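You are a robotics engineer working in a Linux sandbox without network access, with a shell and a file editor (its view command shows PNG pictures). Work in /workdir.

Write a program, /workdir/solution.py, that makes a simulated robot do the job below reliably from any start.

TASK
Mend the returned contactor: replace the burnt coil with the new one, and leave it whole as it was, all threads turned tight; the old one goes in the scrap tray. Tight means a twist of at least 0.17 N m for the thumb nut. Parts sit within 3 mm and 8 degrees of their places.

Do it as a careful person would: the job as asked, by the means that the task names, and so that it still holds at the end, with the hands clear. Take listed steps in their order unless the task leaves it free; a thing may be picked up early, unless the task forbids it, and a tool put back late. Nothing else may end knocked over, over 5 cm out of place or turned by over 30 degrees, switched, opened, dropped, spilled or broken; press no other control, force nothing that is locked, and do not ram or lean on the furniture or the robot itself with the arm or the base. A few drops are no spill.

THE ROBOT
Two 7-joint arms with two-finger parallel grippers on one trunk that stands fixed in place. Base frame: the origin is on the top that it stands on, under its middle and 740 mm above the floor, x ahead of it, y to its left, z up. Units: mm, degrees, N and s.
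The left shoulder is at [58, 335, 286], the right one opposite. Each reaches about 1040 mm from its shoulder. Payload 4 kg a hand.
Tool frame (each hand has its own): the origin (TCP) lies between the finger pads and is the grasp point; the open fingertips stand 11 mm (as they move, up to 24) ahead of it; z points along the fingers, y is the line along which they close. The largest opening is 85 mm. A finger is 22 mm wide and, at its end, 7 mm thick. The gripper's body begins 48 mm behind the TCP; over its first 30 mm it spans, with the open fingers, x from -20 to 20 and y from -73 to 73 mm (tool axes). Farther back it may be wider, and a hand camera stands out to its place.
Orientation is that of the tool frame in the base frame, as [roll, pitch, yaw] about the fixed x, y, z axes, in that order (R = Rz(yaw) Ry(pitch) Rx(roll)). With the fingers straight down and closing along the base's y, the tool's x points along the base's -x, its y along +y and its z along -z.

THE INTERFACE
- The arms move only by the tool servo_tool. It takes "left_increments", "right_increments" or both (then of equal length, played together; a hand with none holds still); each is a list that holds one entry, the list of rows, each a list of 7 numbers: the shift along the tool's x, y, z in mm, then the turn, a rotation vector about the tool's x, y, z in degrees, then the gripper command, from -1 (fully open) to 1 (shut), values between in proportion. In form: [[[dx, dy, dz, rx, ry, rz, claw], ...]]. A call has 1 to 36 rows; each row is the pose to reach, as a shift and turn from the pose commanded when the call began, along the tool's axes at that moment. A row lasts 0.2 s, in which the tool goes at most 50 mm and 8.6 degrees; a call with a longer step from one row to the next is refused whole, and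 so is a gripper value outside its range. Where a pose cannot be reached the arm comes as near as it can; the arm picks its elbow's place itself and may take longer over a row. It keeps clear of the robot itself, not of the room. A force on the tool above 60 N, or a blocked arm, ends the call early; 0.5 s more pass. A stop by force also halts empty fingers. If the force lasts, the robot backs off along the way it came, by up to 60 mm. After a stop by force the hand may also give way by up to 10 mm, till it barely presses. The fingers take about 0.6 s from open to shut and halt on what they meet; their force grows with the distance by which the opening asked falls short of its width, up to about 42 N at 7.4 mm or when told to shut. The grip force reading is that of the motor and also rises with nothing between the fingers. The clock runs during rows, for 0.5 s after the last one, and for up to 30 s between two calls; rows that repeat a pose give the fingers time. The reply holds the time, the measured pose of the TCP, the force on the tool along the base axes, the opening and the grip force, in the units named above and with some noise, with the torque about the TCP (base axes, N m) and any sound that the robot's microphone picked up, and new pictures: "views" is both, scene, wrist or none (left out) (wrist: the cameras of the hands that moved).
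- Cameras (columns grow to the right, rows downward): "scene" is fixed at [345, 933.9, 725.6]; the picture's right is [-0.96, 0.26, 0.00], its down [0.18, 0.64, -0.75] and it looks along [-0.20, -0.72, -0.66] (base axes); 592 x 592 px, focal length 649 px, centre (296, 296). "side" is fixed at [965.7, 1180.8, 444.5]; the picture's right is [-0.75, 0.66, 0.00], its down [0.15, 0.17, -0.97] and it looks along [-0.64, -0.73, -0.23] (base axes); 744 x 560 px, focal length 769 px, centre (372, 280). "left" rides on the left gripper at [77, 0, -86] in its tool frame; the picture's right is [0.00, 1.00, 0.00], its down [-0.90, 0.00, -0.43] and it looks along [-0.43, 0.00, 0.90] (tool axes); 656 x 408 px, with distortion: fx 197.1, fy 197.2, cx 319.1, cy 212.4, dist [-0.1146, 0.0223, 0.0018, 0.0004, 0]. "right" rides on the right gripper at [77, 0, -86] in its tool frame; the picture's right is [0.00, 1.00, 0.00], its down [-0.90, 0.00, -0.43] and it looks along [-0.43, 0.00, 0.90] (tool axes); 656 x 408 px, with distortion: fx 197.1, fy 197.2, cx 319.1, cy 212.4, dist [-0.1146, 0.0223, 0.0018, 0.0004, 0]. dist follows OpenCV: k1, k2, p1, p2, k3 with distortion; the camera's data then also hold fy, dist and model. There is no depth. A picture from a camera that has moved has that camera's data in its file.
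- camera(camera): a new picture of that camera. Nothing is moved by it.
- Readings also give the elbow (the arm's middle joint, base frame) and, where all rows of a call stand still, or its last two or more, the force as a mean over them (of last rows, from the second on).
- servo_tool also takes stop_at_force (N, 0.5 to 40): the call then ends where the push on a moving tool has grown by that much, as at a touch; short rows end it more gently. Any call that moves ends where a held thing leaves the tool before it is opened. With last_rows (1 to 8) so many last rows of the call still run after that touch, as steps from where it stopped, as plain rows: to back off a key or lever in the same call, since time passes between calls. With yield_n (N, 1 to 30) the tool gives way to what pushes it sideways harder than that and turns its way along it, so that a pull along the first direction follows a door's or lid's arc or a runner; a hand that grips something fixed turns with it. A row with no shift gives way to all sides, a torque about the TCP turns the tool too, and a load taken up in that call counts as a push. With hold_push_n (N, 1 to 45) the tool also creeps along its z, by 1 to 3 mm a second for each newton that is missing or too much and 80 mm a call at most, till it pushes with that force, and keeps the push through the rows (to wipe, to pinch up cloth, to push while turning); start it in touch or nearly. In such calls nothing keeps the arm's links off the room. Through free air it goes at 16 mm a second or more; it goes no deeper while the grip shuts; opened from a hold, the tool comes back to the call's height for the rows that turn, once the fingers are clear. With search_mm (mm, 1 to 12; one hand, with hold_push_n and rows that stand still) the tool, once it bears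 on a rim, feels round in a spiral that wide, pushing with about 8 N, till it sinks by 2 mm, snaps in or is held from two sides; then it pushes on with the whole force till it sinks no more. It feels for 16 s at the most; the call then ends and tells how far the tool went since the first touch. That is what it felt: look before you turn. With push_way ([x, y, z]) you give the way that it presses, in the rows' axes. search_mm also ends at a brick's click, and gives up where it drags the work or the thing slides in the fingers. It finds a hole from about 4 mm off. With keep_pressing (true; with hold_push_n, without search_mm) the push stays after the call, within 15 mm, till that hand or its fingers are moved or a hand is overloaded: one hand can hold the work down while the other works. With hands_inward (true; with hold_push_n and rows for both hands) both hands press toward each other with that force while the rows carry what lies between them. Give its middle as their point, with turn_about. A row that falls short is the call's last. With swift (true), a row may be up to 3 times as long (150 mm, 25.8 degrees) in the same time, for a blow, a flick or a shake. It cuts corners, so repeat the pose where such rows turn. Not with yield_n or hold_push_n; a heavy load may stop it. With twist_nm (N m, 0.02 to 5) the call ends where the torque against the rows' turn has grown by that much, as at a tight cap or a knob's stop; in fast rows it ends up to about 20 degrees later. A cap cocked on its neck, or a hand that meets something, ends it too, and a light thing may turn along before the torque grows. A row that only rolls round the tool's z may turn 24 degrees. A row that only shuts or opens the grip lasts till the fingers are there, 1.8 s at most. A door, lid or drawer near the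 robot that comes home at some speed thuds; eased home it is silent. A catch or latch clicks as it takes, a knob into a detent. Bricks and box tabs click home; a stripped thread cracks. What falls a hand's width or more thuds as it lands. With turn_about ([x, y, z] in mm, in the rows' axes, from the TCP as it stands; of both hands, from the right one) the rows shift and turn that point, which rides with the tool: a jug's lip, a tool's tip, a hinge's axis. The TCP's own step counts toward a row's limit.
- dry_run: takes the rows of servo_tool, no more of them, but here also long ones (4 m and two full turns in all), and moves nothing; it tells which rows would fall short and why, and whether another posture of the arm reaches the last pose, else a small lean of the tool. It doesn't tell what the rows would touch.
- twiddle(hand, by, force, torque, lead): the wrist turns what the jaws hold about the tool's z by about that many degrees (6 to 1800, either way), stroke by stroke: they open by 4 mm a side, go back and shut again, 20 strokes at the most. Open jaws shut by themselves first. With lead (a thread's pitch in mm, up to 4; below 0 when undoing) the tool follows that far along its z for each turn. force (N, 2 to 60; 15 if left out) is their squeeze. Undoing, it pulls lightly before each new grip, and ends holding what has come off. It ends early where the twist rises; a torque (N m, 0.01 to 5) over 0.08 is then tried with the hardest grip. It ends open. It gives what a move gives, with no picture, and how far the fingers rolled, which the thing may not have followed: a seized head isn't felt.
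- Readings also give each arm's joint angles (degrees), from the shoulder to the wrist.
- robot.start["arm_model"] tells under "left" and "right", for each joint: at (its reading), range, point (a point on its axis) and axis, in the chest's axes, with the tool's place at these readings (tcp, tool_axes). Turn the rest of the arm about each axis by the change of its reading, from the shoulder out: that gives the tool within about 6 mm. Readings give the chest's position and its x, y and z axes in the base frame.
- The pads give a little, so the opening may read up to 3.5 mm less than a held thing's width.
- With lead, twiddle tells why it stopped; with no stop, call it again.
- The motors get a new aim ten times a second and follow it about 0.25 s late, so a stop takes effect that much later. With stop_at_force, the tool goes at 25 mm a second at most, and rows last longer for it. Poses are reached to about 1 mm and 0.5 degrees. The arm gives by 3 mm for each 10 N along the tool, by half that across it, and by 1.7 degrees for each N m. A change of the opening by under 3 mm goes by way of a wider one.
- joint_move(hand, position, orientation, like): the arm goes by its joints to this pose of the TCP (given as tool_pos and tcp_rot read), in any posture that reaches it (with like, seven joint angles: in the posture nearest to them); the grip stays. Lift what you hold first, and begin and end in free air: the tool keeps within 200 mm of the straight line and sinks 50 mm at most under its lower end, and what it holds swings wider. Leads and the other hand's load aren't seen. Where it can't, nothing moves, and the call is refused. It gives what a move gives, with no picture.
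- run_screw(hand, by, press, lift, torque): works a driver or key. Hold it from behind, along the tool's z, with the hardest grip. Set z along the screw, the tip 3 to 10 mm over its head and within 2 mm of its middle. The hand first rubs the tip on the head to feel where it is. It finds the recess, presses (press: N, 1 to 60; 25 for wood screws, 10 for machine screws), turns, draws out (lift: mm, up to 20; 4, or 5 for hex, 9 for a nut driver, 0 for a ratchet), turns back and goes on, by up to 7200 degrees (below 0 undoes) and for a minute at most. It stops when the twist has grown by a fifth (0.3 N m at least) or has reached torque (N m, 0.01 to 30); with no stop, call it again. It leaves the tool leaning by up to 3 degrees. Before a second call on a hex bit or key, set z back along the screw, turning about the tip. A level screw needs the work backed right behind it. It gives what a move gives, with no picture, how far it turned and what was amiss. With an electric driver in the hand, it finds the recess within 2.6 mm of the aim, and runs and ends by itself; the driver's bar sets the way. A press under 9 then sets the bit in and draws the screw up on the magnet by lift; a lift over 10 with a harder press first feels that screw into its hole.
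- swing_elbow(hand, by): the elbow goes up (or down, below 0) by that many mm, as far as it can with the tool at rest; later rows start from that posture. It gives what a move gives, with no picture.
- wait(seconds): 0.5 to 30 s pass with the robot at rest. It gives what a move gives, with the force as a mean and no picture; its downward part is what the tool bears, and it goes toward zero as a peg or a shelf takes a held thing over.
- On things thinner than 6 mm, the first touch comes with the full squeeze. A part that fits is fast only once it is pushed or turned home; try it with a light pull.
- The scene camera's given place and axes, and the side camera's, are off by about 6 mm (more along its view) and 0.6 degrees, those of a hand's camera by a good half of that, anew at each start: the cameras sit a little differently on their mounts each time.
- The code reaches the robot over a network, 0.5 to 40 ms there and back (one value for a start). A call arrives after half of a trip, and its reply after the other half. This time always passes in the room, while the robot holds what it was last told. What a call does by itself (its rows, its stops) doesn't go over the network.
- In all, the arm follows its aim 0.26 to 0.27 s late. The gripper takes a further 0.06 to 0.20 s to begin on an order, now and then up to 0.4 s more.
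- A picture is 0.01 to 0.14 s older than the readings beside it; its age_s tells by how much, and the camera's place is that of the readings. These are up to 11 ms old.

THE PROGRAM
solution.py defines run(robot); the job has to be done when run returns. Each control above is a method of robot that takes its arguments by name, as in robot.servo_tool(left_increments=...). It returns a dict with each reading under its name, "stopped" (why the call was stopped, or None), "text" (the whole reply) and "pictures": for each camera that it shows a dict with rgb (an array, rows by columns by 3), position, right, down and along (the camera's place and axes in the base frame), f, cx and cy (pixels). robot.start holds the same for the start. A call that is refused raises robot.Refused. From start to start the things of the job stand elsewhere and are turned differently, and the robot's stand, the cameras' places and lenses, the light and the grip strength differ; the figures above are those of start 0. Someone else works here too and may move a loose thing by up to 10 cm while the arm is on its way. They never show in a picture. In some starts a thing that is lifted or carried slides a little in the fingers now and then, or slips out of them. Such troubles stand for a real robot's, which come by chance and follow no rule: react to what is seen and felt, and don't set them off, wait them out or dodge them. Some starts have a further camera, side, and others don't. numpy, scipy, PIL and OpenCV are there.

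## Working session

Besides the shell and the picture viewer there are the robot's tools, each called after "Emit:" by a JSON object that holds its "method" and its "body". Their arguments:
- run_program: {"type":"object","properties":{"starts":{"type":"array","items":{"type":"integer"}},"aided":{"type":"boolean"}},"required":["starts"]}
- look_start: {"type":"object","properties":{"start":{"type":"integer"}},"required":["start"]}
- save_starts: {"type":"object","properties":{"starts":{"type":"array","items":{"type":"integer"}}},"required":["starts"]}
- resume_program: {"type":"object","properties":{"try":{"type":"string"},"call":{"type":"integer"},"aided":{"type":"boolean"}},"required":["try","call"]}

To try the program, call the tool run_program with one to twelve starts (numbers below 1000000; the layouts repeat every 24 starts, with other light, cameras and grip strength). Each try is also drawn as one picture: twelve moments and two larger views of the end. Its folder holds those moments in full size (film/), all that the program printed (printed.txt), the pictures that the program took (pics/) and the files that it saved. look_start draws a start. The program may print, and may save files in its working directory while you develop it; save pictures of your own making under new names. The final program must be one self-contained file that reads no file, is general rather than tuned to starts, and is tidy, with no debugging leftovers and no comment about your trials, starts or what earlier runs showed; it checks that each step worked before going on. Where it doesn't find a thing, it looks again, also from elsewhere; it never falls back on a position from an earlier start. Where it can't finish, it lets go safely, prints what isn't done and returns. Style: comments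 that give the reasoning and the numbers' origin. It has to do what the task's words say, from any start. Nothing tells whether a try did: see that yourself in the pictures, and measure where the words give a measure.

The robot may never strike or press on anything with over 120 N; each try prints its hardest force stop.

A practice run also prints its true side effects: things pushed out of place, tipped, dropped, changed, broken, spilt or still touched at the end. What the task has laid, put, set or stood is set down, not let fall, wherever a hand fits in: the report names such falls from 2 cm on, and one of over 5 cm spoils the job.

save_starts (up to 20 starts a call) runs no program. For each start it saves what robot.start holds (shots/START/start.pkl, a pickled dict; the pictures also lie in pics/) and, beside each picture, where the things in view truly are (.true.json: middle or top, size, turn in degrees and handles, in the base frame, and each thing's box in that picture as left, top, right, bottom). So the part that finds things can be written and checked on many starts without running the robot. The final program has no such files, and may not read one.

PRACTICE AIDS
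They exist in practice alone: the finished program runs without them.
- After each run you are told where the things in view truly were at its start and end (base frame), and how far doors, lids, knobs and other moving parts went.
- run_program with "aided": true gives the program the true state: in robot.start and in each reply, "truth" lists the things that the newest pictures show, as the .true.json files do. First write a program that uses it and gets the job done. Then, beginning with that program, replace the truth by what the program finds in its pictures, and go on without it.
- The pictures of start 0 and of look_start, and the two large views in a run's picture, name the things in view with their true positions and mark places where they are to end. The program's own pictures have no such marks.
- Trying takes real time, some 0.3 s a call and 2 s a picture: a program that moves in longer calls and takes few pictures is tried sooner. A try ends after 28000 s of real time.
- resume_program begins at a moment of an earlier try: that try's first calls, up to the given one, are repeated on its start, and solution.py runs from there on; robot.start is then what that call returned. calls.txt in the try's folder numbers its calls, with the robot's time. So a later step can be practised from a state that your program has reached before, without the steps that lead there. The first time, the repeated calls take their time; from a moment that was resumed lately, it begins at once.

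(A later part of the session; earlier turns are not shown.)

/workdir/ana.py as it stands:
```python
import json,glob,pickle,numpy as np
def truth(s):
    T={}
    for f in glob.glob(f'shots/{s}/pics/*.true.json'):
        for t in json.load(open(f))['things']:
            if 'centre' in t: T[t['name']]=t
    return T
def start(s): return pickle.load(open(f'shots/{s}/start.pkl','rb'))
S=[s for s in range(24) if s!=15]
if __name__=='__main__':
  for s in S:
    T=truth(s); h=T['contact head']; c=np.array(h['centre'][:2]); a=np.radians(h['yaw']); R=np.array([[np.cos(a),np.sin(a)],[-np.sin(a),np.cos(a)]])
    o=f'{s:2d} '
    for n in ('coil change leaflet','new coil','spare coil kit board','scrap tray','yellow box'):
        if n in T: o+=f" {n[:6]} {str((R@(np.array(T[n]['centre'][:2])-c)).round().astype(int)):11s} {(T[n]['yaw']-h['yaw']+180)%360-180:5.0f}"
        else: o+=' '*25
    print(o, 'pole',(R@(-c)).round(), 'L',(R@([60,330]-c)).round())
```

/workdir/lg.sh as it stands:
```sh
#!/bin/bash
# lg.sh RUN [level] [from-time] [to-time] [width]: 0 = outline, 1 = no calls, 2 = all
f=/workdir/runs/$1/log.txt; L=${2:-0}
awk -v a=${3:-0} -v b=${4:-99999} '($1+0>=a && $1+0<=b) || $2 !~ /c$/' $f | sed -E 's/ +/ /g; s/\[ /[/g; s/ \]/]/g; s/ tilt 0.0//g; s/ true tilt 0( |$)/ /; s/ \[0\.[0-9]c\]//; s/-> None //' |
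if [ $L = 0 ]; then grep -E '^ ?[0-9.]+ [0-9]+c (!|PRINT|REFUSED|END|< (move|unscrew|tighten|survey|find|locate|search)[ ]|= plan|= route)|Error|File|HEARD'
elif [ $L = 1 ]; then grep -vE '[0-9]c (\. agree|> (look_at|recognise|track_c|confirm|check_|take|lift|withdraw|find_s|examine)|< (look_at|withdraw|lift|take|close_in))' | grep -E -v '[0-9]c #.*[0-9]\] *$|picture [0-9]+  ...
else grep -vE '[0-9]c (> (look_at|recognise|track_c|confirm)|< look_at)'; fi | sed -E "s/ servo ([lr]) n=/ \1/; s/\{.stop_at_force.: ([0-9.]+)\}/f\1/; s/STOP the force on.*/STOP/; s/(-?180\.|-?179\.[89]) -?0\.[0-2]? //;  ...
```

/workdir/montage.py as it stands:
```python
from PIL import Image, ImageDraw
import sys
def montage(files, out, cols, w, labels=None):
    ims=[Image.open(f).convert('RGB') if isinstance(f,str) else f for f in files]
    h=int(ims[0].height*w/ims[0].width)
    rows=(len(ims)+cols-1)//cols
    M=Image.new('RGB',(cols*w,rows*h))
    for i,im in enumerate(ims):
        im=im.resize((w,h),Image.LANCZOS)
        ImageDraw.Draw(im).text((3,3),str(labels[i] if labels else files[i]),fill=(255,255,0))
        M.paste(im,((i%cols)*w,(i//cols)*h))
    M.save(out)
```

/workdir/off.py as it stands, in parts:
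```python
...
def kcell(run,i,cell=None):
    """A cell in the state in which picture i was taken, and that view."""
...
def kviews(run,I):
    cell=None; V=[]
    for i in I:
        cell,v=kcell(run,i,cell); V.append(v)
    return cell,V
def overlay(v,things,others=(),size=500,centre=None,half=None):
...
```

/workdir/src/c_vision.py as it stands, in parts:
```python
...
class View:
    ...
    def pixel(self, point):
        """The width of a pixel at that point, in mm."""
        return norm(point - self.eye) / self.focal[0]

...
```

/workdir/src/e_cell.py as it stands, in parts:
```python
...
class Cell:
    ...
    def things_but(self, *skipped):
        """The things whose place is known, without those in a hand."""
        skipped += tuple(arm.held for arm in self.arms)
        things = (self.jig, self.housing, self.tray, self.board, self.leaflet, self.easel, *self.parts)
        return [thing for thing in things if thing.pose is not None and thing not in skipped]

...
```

```bash
cd /workdir && ./lg.sh 045_start1098 2 470 505 220 | grep -v preshape; ./lg.sh 045_start1098 1 541 600 200 | grep -E "examine|confirm|take|PRINT" | head; python3 - <<'E'
from off import *
cell,V=kviews('045_start1098',[46,47,48,49])
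ims=[]
for i in (46,47,48,49):
    cell,v=kcell('045_start1098',i); c=cell.burnt_coil
    ims.append(overlay(v,[c],cell.things_but(c),size=400,half=70/v.pixel(c.centre)))
montage(ims,'/workdir/pics/m.png',4,400,['46','47','48','49'])
E
```

```text
 473.8 47c #168 r18 [0.1 -0.1 86.7 0. -0.1 -0.1] f5 -> [10.9 174.4 57.8] [91.3] F [0.2 -0.4 0.3] T 0.03 w 67.9 0.1 q [-3 93 44 -7] el20 
 473.8 47c #169 picture 43 right
 473.8 47c . agree contactor e=0.57 c=0.74 q=0.94 at [10. 175.3 -0.] yaw 90.5
 473.8 47c < track_contactor housing: c=[9.9 175.7 62.] yaw 90.5 | err [-0.1 0.7 -0.] dyaw 0.5
 473.8 47c . agree burnt coil e=0.63 c=0.87 q=1.06 at [10. 176. 25.] yaw 92.2
 473.8 47c < confirm -> 0.32 burnt coil: c=[11.5 176. 40.5] yaw 92.2 | err [-0.5 1. -0.5] dyaw 0.2
 474.9 47c #170 r2 [1. -0. -0.1 0. -0.1 -0.8] f5 -> [11.6 175.1 57.6] [179.9 -0.3 91.8] F [1. -0.1 -0.7] T 0.01 w 67.9 0.1 q [-3 93 44 -6] el19 
 474.9 47c < close_in burnt coil: c=[11.5 176. 40.5] yaw 92.2 | err [-0.5 1. -0.5] dyaw 0.2
 474.9 47c > take(burnt coil, Grasp(right at [0. -1.5 33.] y=[0. -1. 0.] z=[0. 0. -1.] w=45.0 o=67))
 476.3 47c #171 r2 [0. 0. 0.] -> [11.7 175. 57.7] [179.9 -0.3 92.2] F [-0.1 -0.7 0.2] T -0.06 w 45.1 37.5 q [-4 93 44 -6] el18 
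 476.3 47c < take burnt coil: c=[11.5 176. 40.5] yaw 92.2 | err [-0.5 1. -0.5] dyaw 0.2
 476.3 47c > lift(right)
 478.4 47c #172 r8 [0. 0. -23.] -> [11.2 175.7 80.4] [179.9 -0.3 92.2] F [0.3 1.6 -0.9] T 0.05 w 45.1 38.1 q [-4 92 47 -6] el19 
 480.8 47c #173 r9 [0.2 0.2 -82.2 0. -0.1 0.] -> [11.5 175.5 162.1] [-179.7 0. 91.8] F [-0.2 -0.7 -0.7] T 0.01 w 45.1 37.8 q [-5 86 59 -6] el18 
 480.8 47c #174 picture 44 right
 480.8 47c > check_hold(right, view44)
 480.8 47c . agree burnt coil e=0.57 c=0.86 q=1.00 at [10. 176.4 129.1] yaw 91.7 tilt 0.3
 480.8 47c . agree burnt coil e=0.57 c=0.86 q=1.00 at [10. 176.4 129.] yaw 91.7 tilt 0.3
 480.8 47c < check_hold -> True burnt coil: c=[11.6 176.4 144.5] yaw 91.7 tilt 0.3 | err [0.6 0.4 -0.5] dyaw 0.7 hold [0.9 -1.3 33.1] [0. 0.1 -0.1]
 480.8 47c < lift -> None
 480.8 47c > set_down(burnt coil, Step(Grasp(right at [0. -1.5 33.] y=[0. -1. 0.] z=[0. 0. -1.] w=45.0 o=67) -> [-114. 158.7 7.3] yaw -30.0 tilt 24.0 last=False), False)
 486.1 47c #175 r22 [-20.5 -116. 69.9 25.3 -14.1 119.8] -> [-102.5 153. 94.5] [-180. 24. -29.7] F [-0.3 0.1 0.] T 0.01 w 45.1 37.9 q [5 110 30 -85] el8 
 486.1 47c #176 picture 45 right
 486.1 47c > check_hold(right, view45)
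 486.1 47c . agree burnt coil e=0.54 c=0.81 q=0.94 at [-112.6 160.5 63.8] yaw -29.7 tilt 23.9
 486.1 47c . agree burnt coil e=0.54 c=0.81 q=0.94 at [-112.6 160.5 63.8] yaw -29.7 tilt 23.9
 486.1 47c < check_hold -> True burnt coil: c=[-107.9 156.1 78.] yaw -29.7 tilt 23.9 | err [0.5 -0.1 -1.1] dyaw 0.3 true tilt 24 hold [1.1 -1.5 33.1] [-0.1 -0.1 0.]
 487.0 47c #177 r1 [-0.1 0.2 0. 0.1 -0.2 0.1] -> [-103.1 152.2 94.9] [-180. 24. -29.7] F [-0.8 0. -1.1] T 0.02 w 45.1 38.0 q [5 110 30 -85] el9 
 489.8 47c #178 r11 [20.6 0.4 46.1 0. -0. 0.1] f4 -> [-104.3 151.5 43.] [-180. 24. -30.2] F [0.8 -0.8 -1.3] T 0.0 w 45.1 37.3 q [-2 111 22 -76] el11 
 491.8 47c #179 r35 [14.4 0.1 31.9 -0. -0. -0.1] f3 -> [-104.2 150.9 37.3] [-180. 24. -30.1] F [-0.4 0.4 0.2] T 0.02 w 45.1 37.8 q [-3 112 20 -75] el15 STOP stopped in row 7 (right hand): the force on the to 
 493.2 47c #180 r2 [0. 0. 0.] -> [-103.6 151.7 37.2] [-180. 23.9 -30.1] F [-0.8 0.6 -0.6] T -0.04 w 67.1 0.0 q [-3 111 21 -75] el15 
 494.7 47c #181 r5 [0. -0. -60.] -> [-81.3 138.8 90.9] [-179.9 24. -30.1] F [-0.1 -0.7 0.4] T 0.01 w 67.1 0.2 q [3 113 28 -81] el5 
 494.7 47c #182 picture 46 right
 494.7 48c . agree burnt coil e=0.28 c=0.28 q=0.42 at [-114.5 160.2 0.] yaw -30.1
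 494.7 48c < confirm -> 1.46 burnt coil: c=[-115.2 158.9 15.5] yaw -30.1 | err [-11.2 6.9 -0.5] dyaw 0.9
 494.7 48c < set_down burnt coil: c=[-115.2 158.9 15.5] yaw -30.1 | err [-11.2 6.9 -0.5] dyaw 0.9
 494.7 48c = plan(burnt coil, tray, None) -> Step(Grasp(left at [0. -6.2 26.3] y=[-1. -0. -0.] z=[0. 0.5 -0.9] w=36.0 o=58) -> [41.3 489.4 4.1] yaw -119.6 last=True) burnt coil: c=[-115.2 158.9 15.5] yaw -30.1 | err [-11
 494.7 48c > close_in(burnt coil, Grasp(left at [0. -6.2 26.3] y=[-1. -0. -0.] z=[0. 0.5 -0.9] w=36.0 o=58))
 497.1 48c #183 l2 [0. 0. 0.] -> [26.1 621.7 145.2] [30.3] F [-0.4 0.3 -0.3] T 0.05 w 58.2 0.0 q [39 128 41 83] el52 
 497.1 50c = route([-200.9 -260. 380.] yaw 165.0 tilt 180.0, 250) [1.6c]
 557.7 53c < examine -> True burnt coil: c=[-104.3 152.2 15.5] yaw -30.8 | err [-0.3 0.2 -0.5] dyaw 0.2 [1.1c]
 568.4 54c < confirm -> 0.67 burnt coil: c=[-103.8 152.7 15.5] yaw -30.8 | err [0.2 0.7 -0.5] dyaw 0.2
 572.5 54c < confirm -> 0.16 burnt coil: c=[-104. 152.6 15.5] yaw -30.4 | err [0. 0.6 -0.5] dyaw 0.6
 594.9 60c < confirm -> 2.03 scrap tray: c=[39.9 488.1 15.] yaw 95.6 | err [-0.1 -1.9 0.] dyaw -0.4
```

View /workdir/pics/m.png

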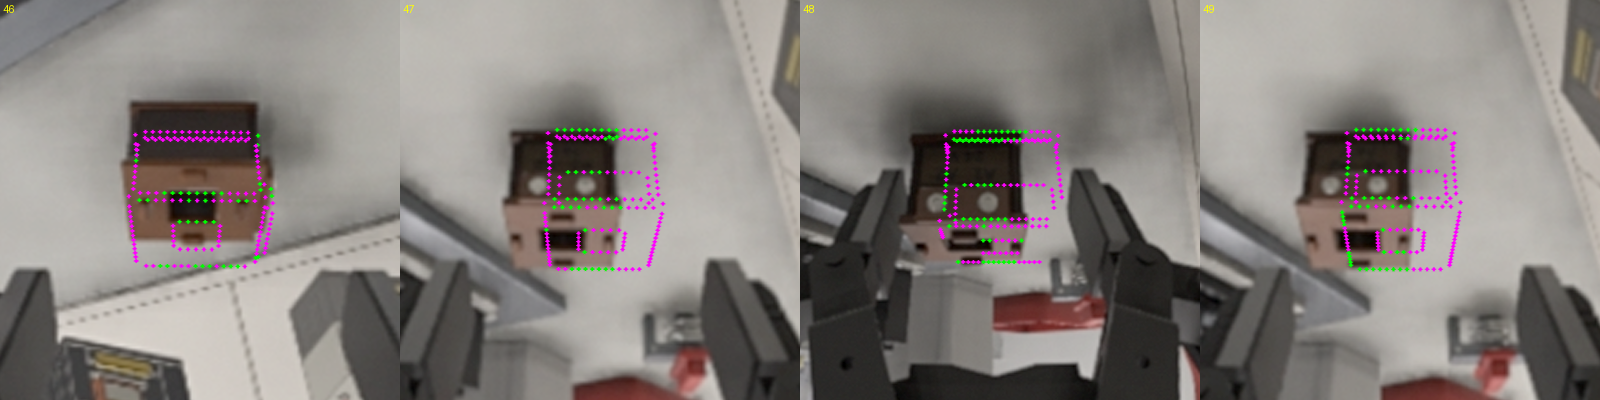

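```bash
cd /workdir; cp -r src src_bak14; wc -l src/*.py; awk 'length>120' src/[a-f]_*.py; grep -n "def " src/e_cell.py src/f_job.py
```

```text
    99 src/a_head.py
   193 src/b_models.py
   304 src/c_vision.py
   508 src/d_arm.py
   520 src/e_cell.py
   767 src/f_job.py
    18 src/x_drop.py
    21 src/x_dry.py
    30 src/x_play.py
    40 src/x_resume.py
    34 src/x_tight.py
    14 src/x_tight2.py
    18 src/x_tight3.py
    25 src/x_tilt.py
   218 src/z_dev.py
  2809 total
src/e_cell.py:12:def resting_attitudes(shape):
src/e_cell.py:26:    def __init__(self, name, shape, telltales, symmetry=360):
src/e_cell.py:32:    def settled(self, R):
src/e_cell.py:37:    def headings(self, attitudes, step=15):
src/e_cell.py:50:    def __init__(self, name, shape, telltales, symmetry, seat, entry, grip, pinches):
src/e_cell.py:59:    def alike(self, R, other):
src/e_cell.py:63:    def offset(self, error):
src/e_cell.py:68:    def fallen(self, pose):
src/e_cell.py:73:    def standard(self, R):
src/e_cell.py:77:    def distinct(self, attitudes):
src/e_cell.py:85:def make_coil(name, shape, telltales):
src/e_cell.py:90:def make_nut(side):
src/e_cell.py:96:    def __init__(self, robot):
src/e_cell.py:116:    def call(self, control, **arguments):
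src/e_cell.py:121:    def things_but(self, *skipped):
src/e_cell.py:127:    def fixtures(self):
src/e_cell.py:130:    def bounds(self):
src/e_cell.py:133:    def contactor(self):
src/e_cell.py:136:    def assembly(self, *base):
src/e_cell.py:143:    def place_housing(self, pose):
src/e_cell.py:148:    def room_view(self, picture):
src/e_cell.py:154:    def make_way(self, arm, goal):
src/e_cell.py:163:        def room(links):
src/e_cell.py:167:        def cost(links, turn):
src/e_cell.py:171:        def at_work(links):
src/e_cell.py:192:    def untangle(self):
src/e_cell.py:200:    def viewpoints(self, arm, point, height, count):
src/e_cell.py:224:    def look_at(self, point, height, count, arms=None):
src/e_cell.py:238:    def quality(self, thing, views, others=None):
src/e_cell.py:242:    def bare(self, points):
src/e_cell.py:252:    def supports(self, item, centre, radius):
src/e_cell.py:261:    def seats(self, part):
src/e_cell.py:265:    def overlap(self, thing, others):
src/e_cell.py:271:    def recognise(self, item, views, centre, radius, others):
src/e_cell.py:277:        def refined(pose, spread=FREE if loose else LEVEL):
src/e_cell.py:282:        def best_of(attitudes, heights, count):
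src/e_cell.py:318:    def examine(self, item, point, others):
src/e_cell.py:333:    def candidates(self, item, views, others, centre, radius, wanted=lambda place: True):
src/e_cell.py:345:    def search(self, item, others=None):
src/e_cell.py:352:        def fresh(point):
src/e_cell.py:373:    def from_edge(self, points):
src/e_cell.py:377:    def on_bench(self, point):
src/e_cell.py:384:    def on_jig(self, part, margin=0):
src/e_cell.py:387:    def out_of_the_way(self, part):
src/e_cell.py:392:    def locate(self, part):
src/e_cell.py:404:    def neighbours(self, part):
src/e_cell.py:409:    def confirm(self, item, views, enough=FAINT):
src/e_cell.py:419:    def track_contactor(self, views):
src/e_cell.py:439:    def survey(self):
src/e_cell.py:488:    def find_surroundings(self):
src/e_cell.py:493:        def refined(pose, turn=0):
src/f_job.py:18:def width_across(shape, axis):
src/f_job.py:22:def resting(part, R, place=(0, 0, 0)):
src/f_job.py:28:def fitting_holds(part):
src/f_job.py:36:def holds(part, up):
src/f_job.py:60:def releases(part, grasp):
src/f_job.py:81:    def __init__(self, cell):
src/f_job.py:85:    def spots(self, part):
src/f_job.py:112:    def stops(self, part, grasp, spots, ahead):
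src/f_job.py:123:    def goals(self, part, grasp, where, spots):
src/f_job.py:137:    def obstacles(self, part, in_housing):
src/f_job.py:141:    def grasps(self, part, pose, tried):
src/f_job.py:171:    def steps(self, part, pose, grasp, goals, costs, in_housing=False):
src/f_job.py:196:    def plan(self, part, where, held=None):
src/f_job.py:200:        def ahead(R):
src/f_job.py:204:        def offer(steps, grasp, last, spent, first):
src/f_job.py:208:        def expand(pose, grasps, spent, first):
src/f_job.py:231:    def ways_out(self, part):
src/f_job.py:244:    def nudge(self, part):
src/f_job.py:291:    def __init__(self, robot):
src/f_job.py:297:    def persist(self, action, *arguments, tries=20):
src/f_job.py:316:    def withdraw(self):
src/f_job.py:333:    def measure(self, part, arm):
src/f_job.py:342:    def close_in(self, part, grasp):
src/f_job.py:363:    def take(self, part, grasp):
src/f_job.py:375:    def pick(self, part, grasp):
src/f_job.py:380:    def lift(self, arm):
src/f_job.py:397:    def check_hold(self, arm, view):
src/f_job.py:405:        def refined(slide, turn, spread):
src/f_job.py:419:    def release(self, arm):
src/f_job.py:424:    def set_down(self, part, step, in_tray):
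src/f_job.py:451:    def insert(self, part, step):
src/f_job.py:456:        def tool_at(rise):
src/f_job.py:495:    def feel_in(arm, width):
src/f_job.py:501:    def check_seat(self, part, arm):
src/f_job.py:521:    def nudge(self, part):
src/f_job.py:538:    def make_room(self, part):
src/f_job.py:549:    def next_step(self, part, where, holder=None):
src/f_job.py:565:    def move(self, part, where):
src/f_job.py:595:    def find(self, item):
src/f_job.py:603:    def nut_grasp(self, nut):
src/f_job.py:620:    def start_turning(self, nut, way):
src/f_job.py:630:    def stroke(self, nut, arm, angle, stride=24, **options):
src/f_job.py:646:    def unscrew(self, nut):
src/f_job.py:670:    def tighten(self, nut):
src/f_job.py:706:    def draw_up(self, arm, start, angle, rest, wanted):
src/f_job.py:719:    def roll_to(arm, tool):
src/f_job.py:727:    def tasks(self):
src/f_job.py:739:    def let_go(self):
src/f_job.py:757:def run(robot):
```

```bash
cd /workdir; cat src/e_cell.py
```

```text
# ---------------------------------------------------------------------------
# The work cell: where everything is, and how it is found.
# ---------------------------------------------------------------------------

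SEEN = 0.5      # the least quality (see Cell.quality) at which a thing counts as recognised
FAINT = 0.35    # enough for one that is expected there: in the hand's shadow, pale parts hardly show
BESIDE = 130    # within this distance a part may be in the way of the hand that takes another


def resting_attitudes(shape):
    """One rotation for each face of the hull that the shape can lie on, upright first."""
    hull, attitudes = ConvexHull(shape.hull), [np.eye(3)]
    for corners, plane in zip(shape.hull[hull.simplices], hull.equations):
        sides = np.roll(corners, 1, axis=0) - corners
        inside = np.cross(unit(sides), shape.centre - corners) @ plane[:3]
        if min(-inside.min(), inside.max()) < 1 and all(angle_between(-R[2], plane[:3]) > 12 for R in attitudes):
            attitudes.append(swing(plane[:3], -Z))
    return attitudes


class Item(Thing):
    """A thing that can be searched for. symmetry is the turn about z that leaves it looking the same."""

    def __init__(self, name, shape, telltales, symmetry=360):
        super().__init__(name, shape)
        self.telltales, self.symmetry, self.sure = telltales, symmetry, False
        self.faces = self.attitudes = [np.eye(3)]
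        self.enough = 0.8 if shape is NUT else SEEN    # any brass patch looks a little like a nut

    def settled(self, R):
        """The rotation in which it comes to rest when let go in R."""
        face = max(self.faces, key=lambda face: face[2] @ R[2])
        return swing(R @ face[2], Z) @ R

    def headings(self, attitudes, step=15):
        """The attitudes turned every way about the vertical, without those that look alike."""
        return [rot(yaw * Z) @ R for R in attitudes
                for yaw in range(0, self.symmetry if abs(R[2, 2]) > 0.99 else 360, step)]


class Part(Item):
    """A part of the contactor.

    seat: its place in the housing. entry: how far above the seat it meets the first tight spot.
    grip: the TCP in its frame when it is held for fitting, across y.
    pinches: (axis, point) for the lines across which the fingers can hold it."""

    def __init__(self, name, shape, telltales, symmetry, seat, entry, grip, pinches):
        super().__init__(name, shape, telltales, symmetry)
        self.seat, self.entry, self.grip, self.pinches = frame(seat), entry, grip, pinches
        self.fitted = self.seat    # its pose in the housing, or None while it is out
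        self.faces = resting_attitudes(shape)
        self.attitudes = self.distinct(self.faces)
        # A nut may go on at any turn; the other parts go back the way round that they were.
        self.spins = [rot(turn * Z) for turn in range(0, 360, symmetry if shape is NUT else 360)]

    def alike(self, R, other):
        """Whether two attitudes differ only by a turn that the part's symmetry hides."""
        return any(angle_between(rot(turn * Z) @ R[2], other[2]) < 16 for turn in range(0, 360, self.symmetry))

    def offset(self, error):
        """How far a small error of pose moves the middle of its axis. Its foot is hidden in the housing."""
        middle = self.shape.centre * Z
        return apply(error, middle) - middle

    def fallen(self, pose):
        """Where it comes to rest when let go with its lowest corner on the ground."""
        corners, R = apply(pose, self.shape.hull), pose[:3, :3]
        return turned(pose, rotvec(self.settled(R) @ R.T), corners[corners[:, 2].argmin()])

    def standard(self, R):
        """Of the rotations that would do equally well, always the same one."""
        return max(R @ self.spins, key=lambda R: 10 * R[2, 0] + 3 * R[2, 1] + R[0, 0] + 0.3 * R[1, 0])

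    def distinct(self, attitudes):
        kept = []
        for R in attitudes:
            if not any(self.alike(R, other) for other in kept):
                kept.append(R)
        return kept


def make_coil(name, shape, telltales):
    return Part(name, shape, telltales, 360, (0, 0, 25), 20, (0, -1.5, 33),
                [(Y, (0, -1.5, 21)), (X, (0, 0, 15.5)), (Z, (0, 0, 15.5))])


def make_nut(side):
    return Part('thumb nut', NUT, {'brass': 1}, 30, (34 * side, 0, 102), 12, (0, 0, 27.5),
                [(Y, (0, 0, 11.5)), (Z, (0, 0, 8.5))])


class Cell:
    def __init__(self, robot):
        self.robot, self.reply = robot, dict(robot.start)
        self.arms = [Arm(self, 'left'), Arm(self, 'right')]
        self.worker = None    # the arm that works on the contactor
        self.jig, self.housing = Thing('jig', JIG), Thing('housing', HOUSING)
        self.tray = Item('scrap tray', TRAY, {'red': 1}, 180)
        self.board = Item('board', BOARD, {'blue': 1}, 180)
        self.leaflet, self.easel = Thing('leaflet', LEAFLET), Thing('easel', LEAFLET_STAND)
        self.burnt_coil = make_coil('burnt coil', BURNT_COIL, {'brown': 1})
        self.new_coil = make_coil('new coil', NEW_COIL, {'copper': 1, 'yellow': 0.3})
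        self.new_coil.fitted = None
        self.armature = Part('armature', ARMATURE, {'red': 1, 'steel': 0.3}, 180, (0, 0, 49), 14, (0, 0, 40),
                             [(Y, (0, 0, 29.5)), (X, (0, 0, 16)), (Z, (0, 0, 21.1))])
        self.head = Part('head', HEAD, {'red': 2, 'brass': 2, 'black': 0.3}, 180, (0, 0, 56), 20, (0, 0, 36),
                         [(Y, (0, 0, 23)), (Z, (0, 0, 23))])
        self.nuts = [make_nut(1), make_nut(-1)]
        self.parts = [*self.nuts, self.head, self.armature, self.burnt_coil, self.new_coil]
        self.overview = []    # the pictures of the first look round
        self.bench = None     # the jig's pose as first found, which tells how the bench stands

    def call(self, control, **arguments):
        reply = getattr(self.robot, control)(**arguments)
        self.reply.update(reply)
        return reply

    def things_but(self, *skipped):
        """The things whose place is known, without those in a hand."""
        skipped += tuple(arm.held for arm in self.arms)
        things = (self.jig, self.housing, self.tray, self.board, self.leaflet, self.easel, *self.parts)
        return [thing for thing in things if thing.pose is not None and thing not in skipped]

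    def fixtures(self):
        return [*STAND, *(arm.column for arm in self.arms)]

    def bounds(self):
        return [] if self.bench is None else [Thing('bounds', BOUNDS, self.bench)]

    def contactor(self):
        return [self.jig, self.housing, *(part for part in self.parts if part.fitted is not None)]

    def assembly(self, *base):
        """The housing with the parts now in it, as one rigid thing."""
        shape = Shape(HOUSING.solids, *base, *(part.shape.at(part.fitted[:3, 3]) for part in self.contactor()[2:]))
        item = Item('contactor', shape, {'yellow': 1, 'brass': 1})
        item.pose = self.housing.pose
        return item

    def place_housing(self, pose):
        self.housing.pose = pose
        for part in self.contactor()[2:]:
            part.pose = pose @ part.fitted

    def room_view(self, picture):
        robot = [thing for arm in self.arms for thing in (*arm.links(), arm.fingers())]
        return View(picture, Camera(), robot + self.fixtures())

    # -- keeping the arms apart -----------------------------------------------

    def make_way(self, arm, goal):
        """Sends the other arm off if it stands where this one is going."""
        other = arm.other
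        tools = np.array(arm.leg(arm.polar(arm.aim), arm.polar(goal), 60, 45))
        tools = np.vstack([tools, shifted(tools, 100 * Z)])
        on_way = arm.spheres(tools, 85), arm.link_spheres(tools)
        ends = [shifted(end, rise * Z) for end in (arm.aim, goal) for rise in (-100, -50, 0, 50)]
        at_ends = arm.spheres(np.array(ends), 85)

        def room(links):
            """At the ends, which may be right beside the other shoulder, and between them."""
            return gaps(*at_ends, links).min(), min(gaps(*spheres, links[2:]).min() for spheres in on_way)

        def cost(links, turn):
            there, between = room(links)
            return 5 * max(0, 35 - there) + max(0, 90 - between) + 0.2 * abs(turn) + 3 * max(0, 20 - at_work(links))

        def at_work(links):
            """The worker will be back at the contactor before long."""
            if arm is not self.worker:
                return 20
            outward = down(bearing(self.housing.centre - arm.shoulder))
            over = np.array([frame(self.housing.centre + rise * Z, outward) for rise in (30, 70, 110)])
            return gaps(*arm.spheres(over, 85), links).min()

        there, between = room([*other.links(), other.fingers()])
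        if there > 30 and between > 30:
            return
        now, things = other.polar(other.aim)[0], self.things_but()
        costs = np.array([cost(links, other.polar(rest)[0] - now) for rest, links in other.rests])
        rests = np.array([rest for rest, _ in other.rests])
        costs[other.clearance(rests, 85, things) < 40] = np.inf
        costs[(rests[:, 0, 3] < 0) & (np.abs(rests[:, 1, 3]) < 250)] += 100    # behind the stand it gets shut in
        staying = cost(other.links(), 0) - 8 if between > 30 else np.inf
        for best in np.argsort(costs)[:4]:
            if costs[best] < staying and other.try_travel(rests[best], right_of_way=False):
                return other.raise_elbow()

    def untangle(self):
        """For when the arms keep blocking each other. The second may free the first."""
        for arm in self.arms * 2:
            arm.barred.clear()
            arm.unwind()

    # -- looking ----------------------------------------------------------------

    def viewpoints(self, arm, point, height, count):
        """Tool poses from which the arm's camera sees the point from differing sides, and their cost."""
        outward = unit((point - arm.shoulder) * (1, 1, 0))
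        options = list(itertools.product(range(0, 360, 30), (0, -70, 70, -140, 140, -250), (0, 45, 100)))
        tools = np.array([frame(point + shift * outward + (height + rise) * Z, down(heading))
                          for heading, shift, rise in options])
        eyes = tools[:, :3, 3] + tools[:, :3, :3] @ arm.lens
        sight = np.einsum('nij,ni->nj', tools[:, :3, :3], unit(point - eyes))
        # The camera looks 25 degrees inward; from 35 on, the fingers come into its picture.
        inward, aside = np.degrees(np.arctan2(-sight[:, 0], sight[:, 2])), np.abs(sight[:, 1])
        good = (inward > -8) & (inward < 33) & (aside < 0.65) & (arm.posture(tools)[3] > 0)
        good[good] = arm.clearance(tools[good], 85, self.things_but()) > 16
        lines = point + np.linspace(0.05, 1, 12)[:, None] * (eyes - point)[:, None]
        good &= gaps(lines, 0, self.fixtures()) > 8
        # Close to its own column the upper arm tends to flip over.
        cost = (norm(eyes - point) / 6 + angle_between(tools[:, :3, 0], arm.aim[:3, 0]) / 30 + arm.crowding(tools) / 2
                + np.maximum(0, 240 - norm((tools[:, :3, 3] - arm.shoulder)[:, :2])) / 6)
        chosen = []
        while good.any() and len(chosen) < count:
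            novelty = np.min([angle_between(eyes - point, eyes[i] - point) for i in chosen] or [0], axis=0)
            chosen.append(np.argmin(np.where(good, cost - np.minimum(novelty, 40), np.inf)))
            good &= norm(eyes - eyes[chosen[-1]]) > 50
        return tools[chosen], cost[chosen].sum() + 100 * (count - len(chosen))

    def look_at(self, point, height, count, arms=None):
        """Pictures of a point from several sides, by the arm that sees it best."""
        arms = arms or [arm for arm in self.arms if arm.held] or self.arms
        offers = [(*self.viewpoints(arm, point, height, count), arm) for arm in arms]
        tools, _, arm = min(offers, key=lambda offer: offer[1] + 60 * (offer[2] is not self.worker))
        if not arm.held:
            arm.preshape(85)
        tools = sorted(tools, key=lambda tool: arm.polar(tool)[5], reverse=bool(arm.polar(arm.aim)[5] > 0))
        views = []
        for tool in tools:
            if arm.try_travel(tool):
                views.append(arm.look())
        return views

    def quality(self, thing, views, others=None):
        edges, colours = agreement(thing, views, self.things_but(thing) if others is None else others)
        return edges + 0.5 * colours

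    def bare(self, points):
        """Which of the points showed as bare bench in the first look round."""
        bare = np.zeros(points.shape[:-1], bool)
        for view in self.overview:
            uv, inside = view.project(points[~bare])
            light, red, yellow = np.moveaxis(colour_of(sample(view.tone, uv)), -1, 0)
            hidden = view.trace([], points[~bare])[1] >= 0
            bare[~bare] = inside & ~hidden & (np.abs(light) < 0.4) & (np.hypot(red, yellow) < 0.05)
        return bare

    def supports(self, item, centre, radius):
        """The heights of the surfaces near a point."""
        heights = [0]
        for thing, height in ((self.tray, 4), (self.board, 8), (self.jig, 10)):
            if thing is not item and thing.pose is not None:
                if thing.shape.distance(apply(inv(thing.pose), centre * (1, 1, 0))) < radius:
                    heights.append(height)
        return heights

    def seats(self, part):
        """The poses of a part in the housing: home, and caught a little above."""
        return [self.housing.pose @ part.seat @ frame(rise * Z) for rise in (0, 6, 12)]

    def overlap(self, thing, others):
        """A penalty for sticking in other things, beyond the fifth that the filled-in hollows of the models explain."""
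        points = apply(thing.pose, load_spheres(thing.shape)[:, :3])
        inside = gaps(points[:, None], 0, [other for other in others if other is not self.easel]) < 0
        return 2 * max(0, inside.mean() - 0.2)

    def recognise(self, item, views, centre, radius, others):
        """The best pose of the item near centre, and its quality."""
        trial, shape = Thing(item.name, item.shape), item.shape
        loose = isinstance(item, Part)
        supports = self.supports(item, centre, radius) if loose else [0]

        def refined(pose, spread=FREE if loose else LEVEL):
            trial.pose = pose
            fit(trial, views, others, spread)
            return self.quality(trial, views, others) - (self.overlap(trial, others) if loose else 0), trial.pose

        def best_of(attitudes, heights, count):
            poses, _ = propose(shape, attitudes, views, others, centre, radius, heights, count)
            return max(map(refined, poses), key=lambda result: result[0])

        results = [best_of(item.headings(item.attitudes), supports, 6 if loose else 2)]
        # Where it was last seen, and its seat, are the likeliest places.
        for guess in [item.pose] * (item.pose is not None) + (self.seats(item) if loose else []):
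            if norm((apply(guess, shape.centre) - centre)[:2]) < radius:
                score, pose = refined(guess)
                results.append((score + 0.03, pose))
        inside = HOUSING.distance(apply(inv(self.housing.pose), centre * (1, 1, 0) + 15 * Z)) < 25
        if loose and max(score for score, _ in results) < item.enough + 0.2:
            # It may lean on something, or lie askew in the housing.
            tilts = item.distinct([swing(unit(d), Z) for d in itertools.product((-1, -0.4, 0, 0.4, 1), repeat=3)
                                   if max(map(abs, d)) == 1])
            results.append(best_of(item.headings(tilts, 24), range(0, 110 if inside else 25, 5), 8))
        score, pose = max(results, key=lambda result: result[0])
        if item is self.new_coil:
            # Only the colours of its terminals and label tell it from the same coil turned over.
            # In the housing they hardly show; there it most likely is the way round that it went in.
            turns = [refined(pose @ turned(np.eye(4), 180 * axis, 15.5 * Z))[1] for axis in (0 * X, X, Y, Z)]
            pose = max(turns, key=lambda turn: np.dot(agreement(Thing('', shape, turn), views, others), (0.3, 1))
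                       + 0.1 * (inside and norm(rotvec((inv(self.housing.pose) @ turn)[:3, :3])) < 25))

        # A part that seems to lie nearly flat on a known surface most likely does so exactly.
        R = item.settled(pose[:3, :3])
        flat = turned(pose, rotvec(R @ pose[:3, :3].T), apply(pose, shape.centre))
        above = min(apply(flat, shape.hull)[:, 2].min() - np.array(supports), key=abs)
        if loose and angle_between(R[2], pose[2, :3]) < 9 and abs(above) < 4:
            flat_score, flat = refined(shifted(flat, -above * Z), LEVEL)
            load = load_spheres(shape)
            propped = gaps(apply(flat, load[:, :3])[None], load[:, 3], others)[0] < 5
            if flat_score > score - (0.06 if propped else 0.2):
                pose = flat
        return pose, score

    def examine(self, item, point, others):
        """Has a close look at a place, and takes the item's pose from it if it is there."""
        top = max(item.shape.radius, 40)
        views = self.look_at(point, top + 35, 3 if isinstance(item, Part) else 2)
        if not views:
            return False
        pose, score = self.recognise(item, views, point, 35, others)
        if score > item.enough:
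            # Of the poses that look alike, the one nearest to the last known is the likeliest.
            last = pose if item.pose is None else item.pose
            item.pose = max((pose @ frame(R=rot(turn * Z)) for turn in range(0, 360, item.symmetry)),
                            key=lambda pose: np.trace(pose[:3, :3].T @ last[:3, :3]))
            item.sure = True
        return score > item.enough

    def candidates(self, item, views, others, centre, radius, wanted=lambda place: True):
        """Poses in which wide pictures seem to show the item, the likeliest first, with scores."""
        shape, found = item.shape, []
        height = 90 if item.name == 'contactor' and self.head.fitted is not None else 15
        size = min(shape.radius, 45 if height > 15 else 90)
        places = seeds(item.telltales, size, height, views, others, centre, radius)
        for seed in [place for place in places if self.on_bench(place) and wanted(place)][:8]:
            poses, score = propose(shape, item.headings(item.attitudes, 20), views, others, seed,
                                   max(25, 0.6 * shape.radius), [0], 1)
            found.append((score, poses[0]))
        return sorted(found, key=lambda candidate: -candidate[0])

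    def search(self, item, others=None):
        """Finds an item: where it was last seen, then in widening circles round that place."""
        others = self.things_but(item) if others is None else others
        origin = (self.housing if item.pose is None else item).centre * (1, 1, 0)
        rings = [(0, 0)] + [(d, turn) for d in (240, 450, 700) for turn in (180, 0, 270, 60, 120, 225, 315)]
        examined = np.zeros((0, 2))

        def fresh(point):
            """A place gets a second chance, as other sides may be open to view by then."""
            return (norm(examined - point[:2]) < 40).sum() < 2

        for distance, turn in rings:
            place = origin + self.bench[:3, :3] @ rot(turn * Z) @ (distance * X)
            place += np.clip(-self.from_edge(place), 0, 100) * self.bench[:3, 1]    # back over the edge, if near
            views = self.look_at(place, 220, 2) if self.on_bench(place) else []
            if distance == 0:
                views.append(self.room_view(self.robot.camera(camera='scene')['pictures']['scene']))
            found = self.candidates(item, views, others, place, 400, fresh) if views else []
            points = [apply(pose, item.shape.centre) for score, pose in found[:3] if score > 0.25 * max(found[0][0], 1)]
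            if isinstance(item, Part) and distance == 0 and norm(origin - self.housing.centre * (1, 1, 0)) < 200:
                points.insert(min(1, len(points)), self.housing.centre + 10 * Z)    # it may have fallen back in
            for point in points:
                if fresh(point):
                    examined = np.vstack([examined, point[:2]])
                    if self.examine(item, point, others):
                        return
        raise Stuck(f'the {item.name} is nowhere to be seen')

    def from_edge(self, points):
        """How far inside the bench's front edge: the jig faces it from about 235 mm, as the pictures show."""
        return apply(inv(self.bench), points)[..., 1] + 235

    def on_bench(self, point):
        """Whether a point is worth a look: inside the bounds, and not far beyond the edge."""
        if self.bench is None:
            return True
        along, back, _ = apply(inv(self.bench), point)
        return -750 < along < 1050 and back < 500 and self.from_edge(point) > -20

    def on_jig(self, part, margin=0):
        return JIG.distance(apply(inv(self.jig.pose), part.centre * (1, 1, 0) + 5 * Z)) < margin

    def out_of_the_way(self, part):
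        """Down on the bench, and too low or too far off to meet the hand that works on the contactor."""
        tall = apply(part.pose, part.shape.hull)[:, 2].max() > 65    # the fingers' links pass at 73 mm
        return part.centre[2] < 55 and not self.on_jig(part, 70 if tall else 15)

    def locate(self, part):
        """Makes sure of a part's pose, and of whether it sits in the housing."""
        part.fitted, others = None, self.things_but(part)
        # It may last have been seen in the air.
        place = np.minimum(part.centre, (np.inf, np.inf, part.seat[2, 3] + 25 if self.on_jig(part) else 10))
        if not self.examine(part, place, others):
            self.search(part)
        local = inv(self.housing.pose) @ part.pose
        off = part.offset(inv(part.seat) @ local)
        if norm(off[:2]) < 3 and -3 < off[2] < 9 and tilt_of(local) < 6:
            part.fitted = local

    def neighbours(self, part):
        """The part, and the loose ones that lie beside it."""
        return [part] + [other for other in self.parts if other is not part and other.fitted is None
                         and other.pose is not None and norm(other.centre - part.centre) < BESIDE]

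    def confirm(self, item, views, enough=FAINT):
        """Corrects the pose of a thing that should be about where it was. Returns how far it was off."""
        before, others = item.pose, self.things_but(item)
        fit(item, views, others, LEVEL)
        moved = norm(apply(before, item.shape.centre) - item.centre)
        if self.quality(item, views, others) < enough or moved > 8:
            item.pose, item.sure = before, False
            raise Mishap(f'the {item.name} is not where it was')
        return moved

    def track_contactor(self, views):
        """The jig is loose on the bench and the housing has play in it, so both are measured anew."""
        others = self.things_but(*self.contactor())
        whole = self.assembly(JIG.solids)
        fit(whole, views, others, LEVEL, (8, 5, 3))
        if self.quality(whole, views, others) < 0.8 * SEEN:
            whole.pose = self.housing.pose
            self.search(whole, others)
            self.jig.pose = whole.pose
            self.place_housing(whole.pose)
            raise Mishap('the contactor has been moved')
        self.jig.pose = whole.pose
        self.place_housing(whole.pose)
        top = self.assembly()
        fit(top, views, [self.jig, *others], (1, 1, 0.01, 0.01, 0.01, 1), (3, 2, 2))
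        self.place_housing(top.pose)
        fit(self.jig, views, self.things_but(self.jig), LEVEL, (2, 2))

    # -- the first look round -----------------------------------------------------

    def survey(self):
        """Finds the contactor and what stands round it, and calibrates the hand cameras."""
        views = self.overview
        views += [self.room_view(picture) for name, picture in self.robot.start['pictures'].items()
                  if name in ('scene', 'side')]
        whole = self.assembly(JIG.solids)
        # 370 mm is above everything on the bench. The second round looks from other bearings.
        for turn in (0, -40, 40):
            for arm in self.arms:
                start = arm.polar(arm.aim)
                for roll in np.array([110, 0, -110]) * np.copysign(1, start[5]):
                    tool = arm.from_polar([start[0] + turn * (1 + (turn > 0)), 370, 370, 0, 0, roll])
                    if arm.try_travel(tool, right_of_way=False):
                        views.append(arm.look())
                        # The pads are in every picture, and tell where the camera sits on the hand.
                        bare = copy.copy(views[-1])
                        bare.near = []
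                        fit(Thing('pads', PADS, arm.pose), [bare], [], FIXED, (10, 6, 3, 2), calibrate=0.05)
            found = self.candidates(whole, views, [], np.array([250.0, 100, 0]), 700)
            if found and found[0][0] > 2:
                break
        else:
            raise Stuck('the contactor is nowhere to be seen')
        whole.pose = found[0][1]
        fit(whole, views, [], LEVEL)
        self.bench = self.jig.pose = whole.pose
        self.place_housing(whole.pose)

        above = np.array([self.housing.pose @ frame((x, 0, z), down(0)) for x in (-34, 34) for z in (58, 200)])
        self.worker = max(self.arms, key=lambda arm: -np.abs(norm(above[:, :2, 3] - arm.shoulder[:2]) - 480).max())
        self.find_surroundings()
        views += self.look_at(self.housing.centre, 270, 3, [self.worker])
        self.find_surroundings()

        close = self.look_at(self.housing.centre + 30 * Z, 75, 4, [self.worker])
        whole, others = self.assembly(JIG.solids), self.things_but(*self.contactor())
        fit(whole, close, others, LEVEL, (8, 5, 3))
        self.place_housing(whole.pose)
        self.jig.pose = whole.pose
        for _ in range(2):
            self.track_contactor(close)
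            top = self.assembly()
            fit(top, close, [self.jig, *others], LEVEL, (3, 2), calibrate=0.5)
            self.place_housing(top.pose)
            fit(self.jig, close, self.things_but(self.jig), LEVEL, (3, 2), calibrate=0.5)
        views += close
        for part in self.contactor()[2:]:
            part.sure = True

    def find_surroundings(self):
        """The leaflet, the tray, the board and the new coil, as far as the wide pictures show them."""
        views, middle = self.overview, self.housing.centre
        others, options = self.things_but(self.leaflet, self.easel), []

        def refined(pose, turn=0):
            trial = Thing('leaflet', LEAFLET, turned(pose, turn * Z, apply(pose, LEAFLET_PANEL.centre)))
            fit(trial, views, others, LEVEL, (6, 4, 2))
            return self.quality(trial, views, others), trial.pose

        for seed in seeds({'brass': 1}, 60, 58, views, others, middle, 520)[:5]:
            attitudes = [rot(yaw * Z) @ LEAFLET_LEAN for yaw in range(0, 360, 15)]
            # The panel's lower edge is 24 mm up the sheet.
            poses, _ = propose(LEAFLET_PANEL, attitudes, views, others, seed, 70, [24 * LEAFLET_LEAN[2, 1]], 1)
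            options.append(refined(poses[0]))
        # A few degrees at the panel put the sheet's far end beyond the reach of the fit.
        for step in (7, 4) if options else ():
            _, pose = max(options, key=lambda option: option[0])
            options += [refined(pose, turn) for turn in (-step, 0, step)]
        score, pose = max(options, key=lambda option: option[0], default=(0, None))
        if score > 0.6 * SEEN:
            self.leaflet.pose, self.easel.pose = pose, pose @ frame(R=LEAFLET_LEAN.T)
        for item in (self.tray, self.board, self.new_coil):
            others = self.things_but(item)
            found = self.candidates(item, views, others, middle, 620)
            item.pose = found[0][1] if found and found[0][0] > 1 else None
            if item.pose is not None and item is not self.new_coil:
                turns = []
                for turn in (0, 90):    # the board is nearly square
                    item.pose = turned(found[0][1], turn * Z, apply(found[0][1], item.shape.centre))
                    fit(item, views, others, LEVEL)
                    turns.append((self.quality(item, views, others), item.pose))
                item.pose = max(turns, key=lambda option: option[0])[1]
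```

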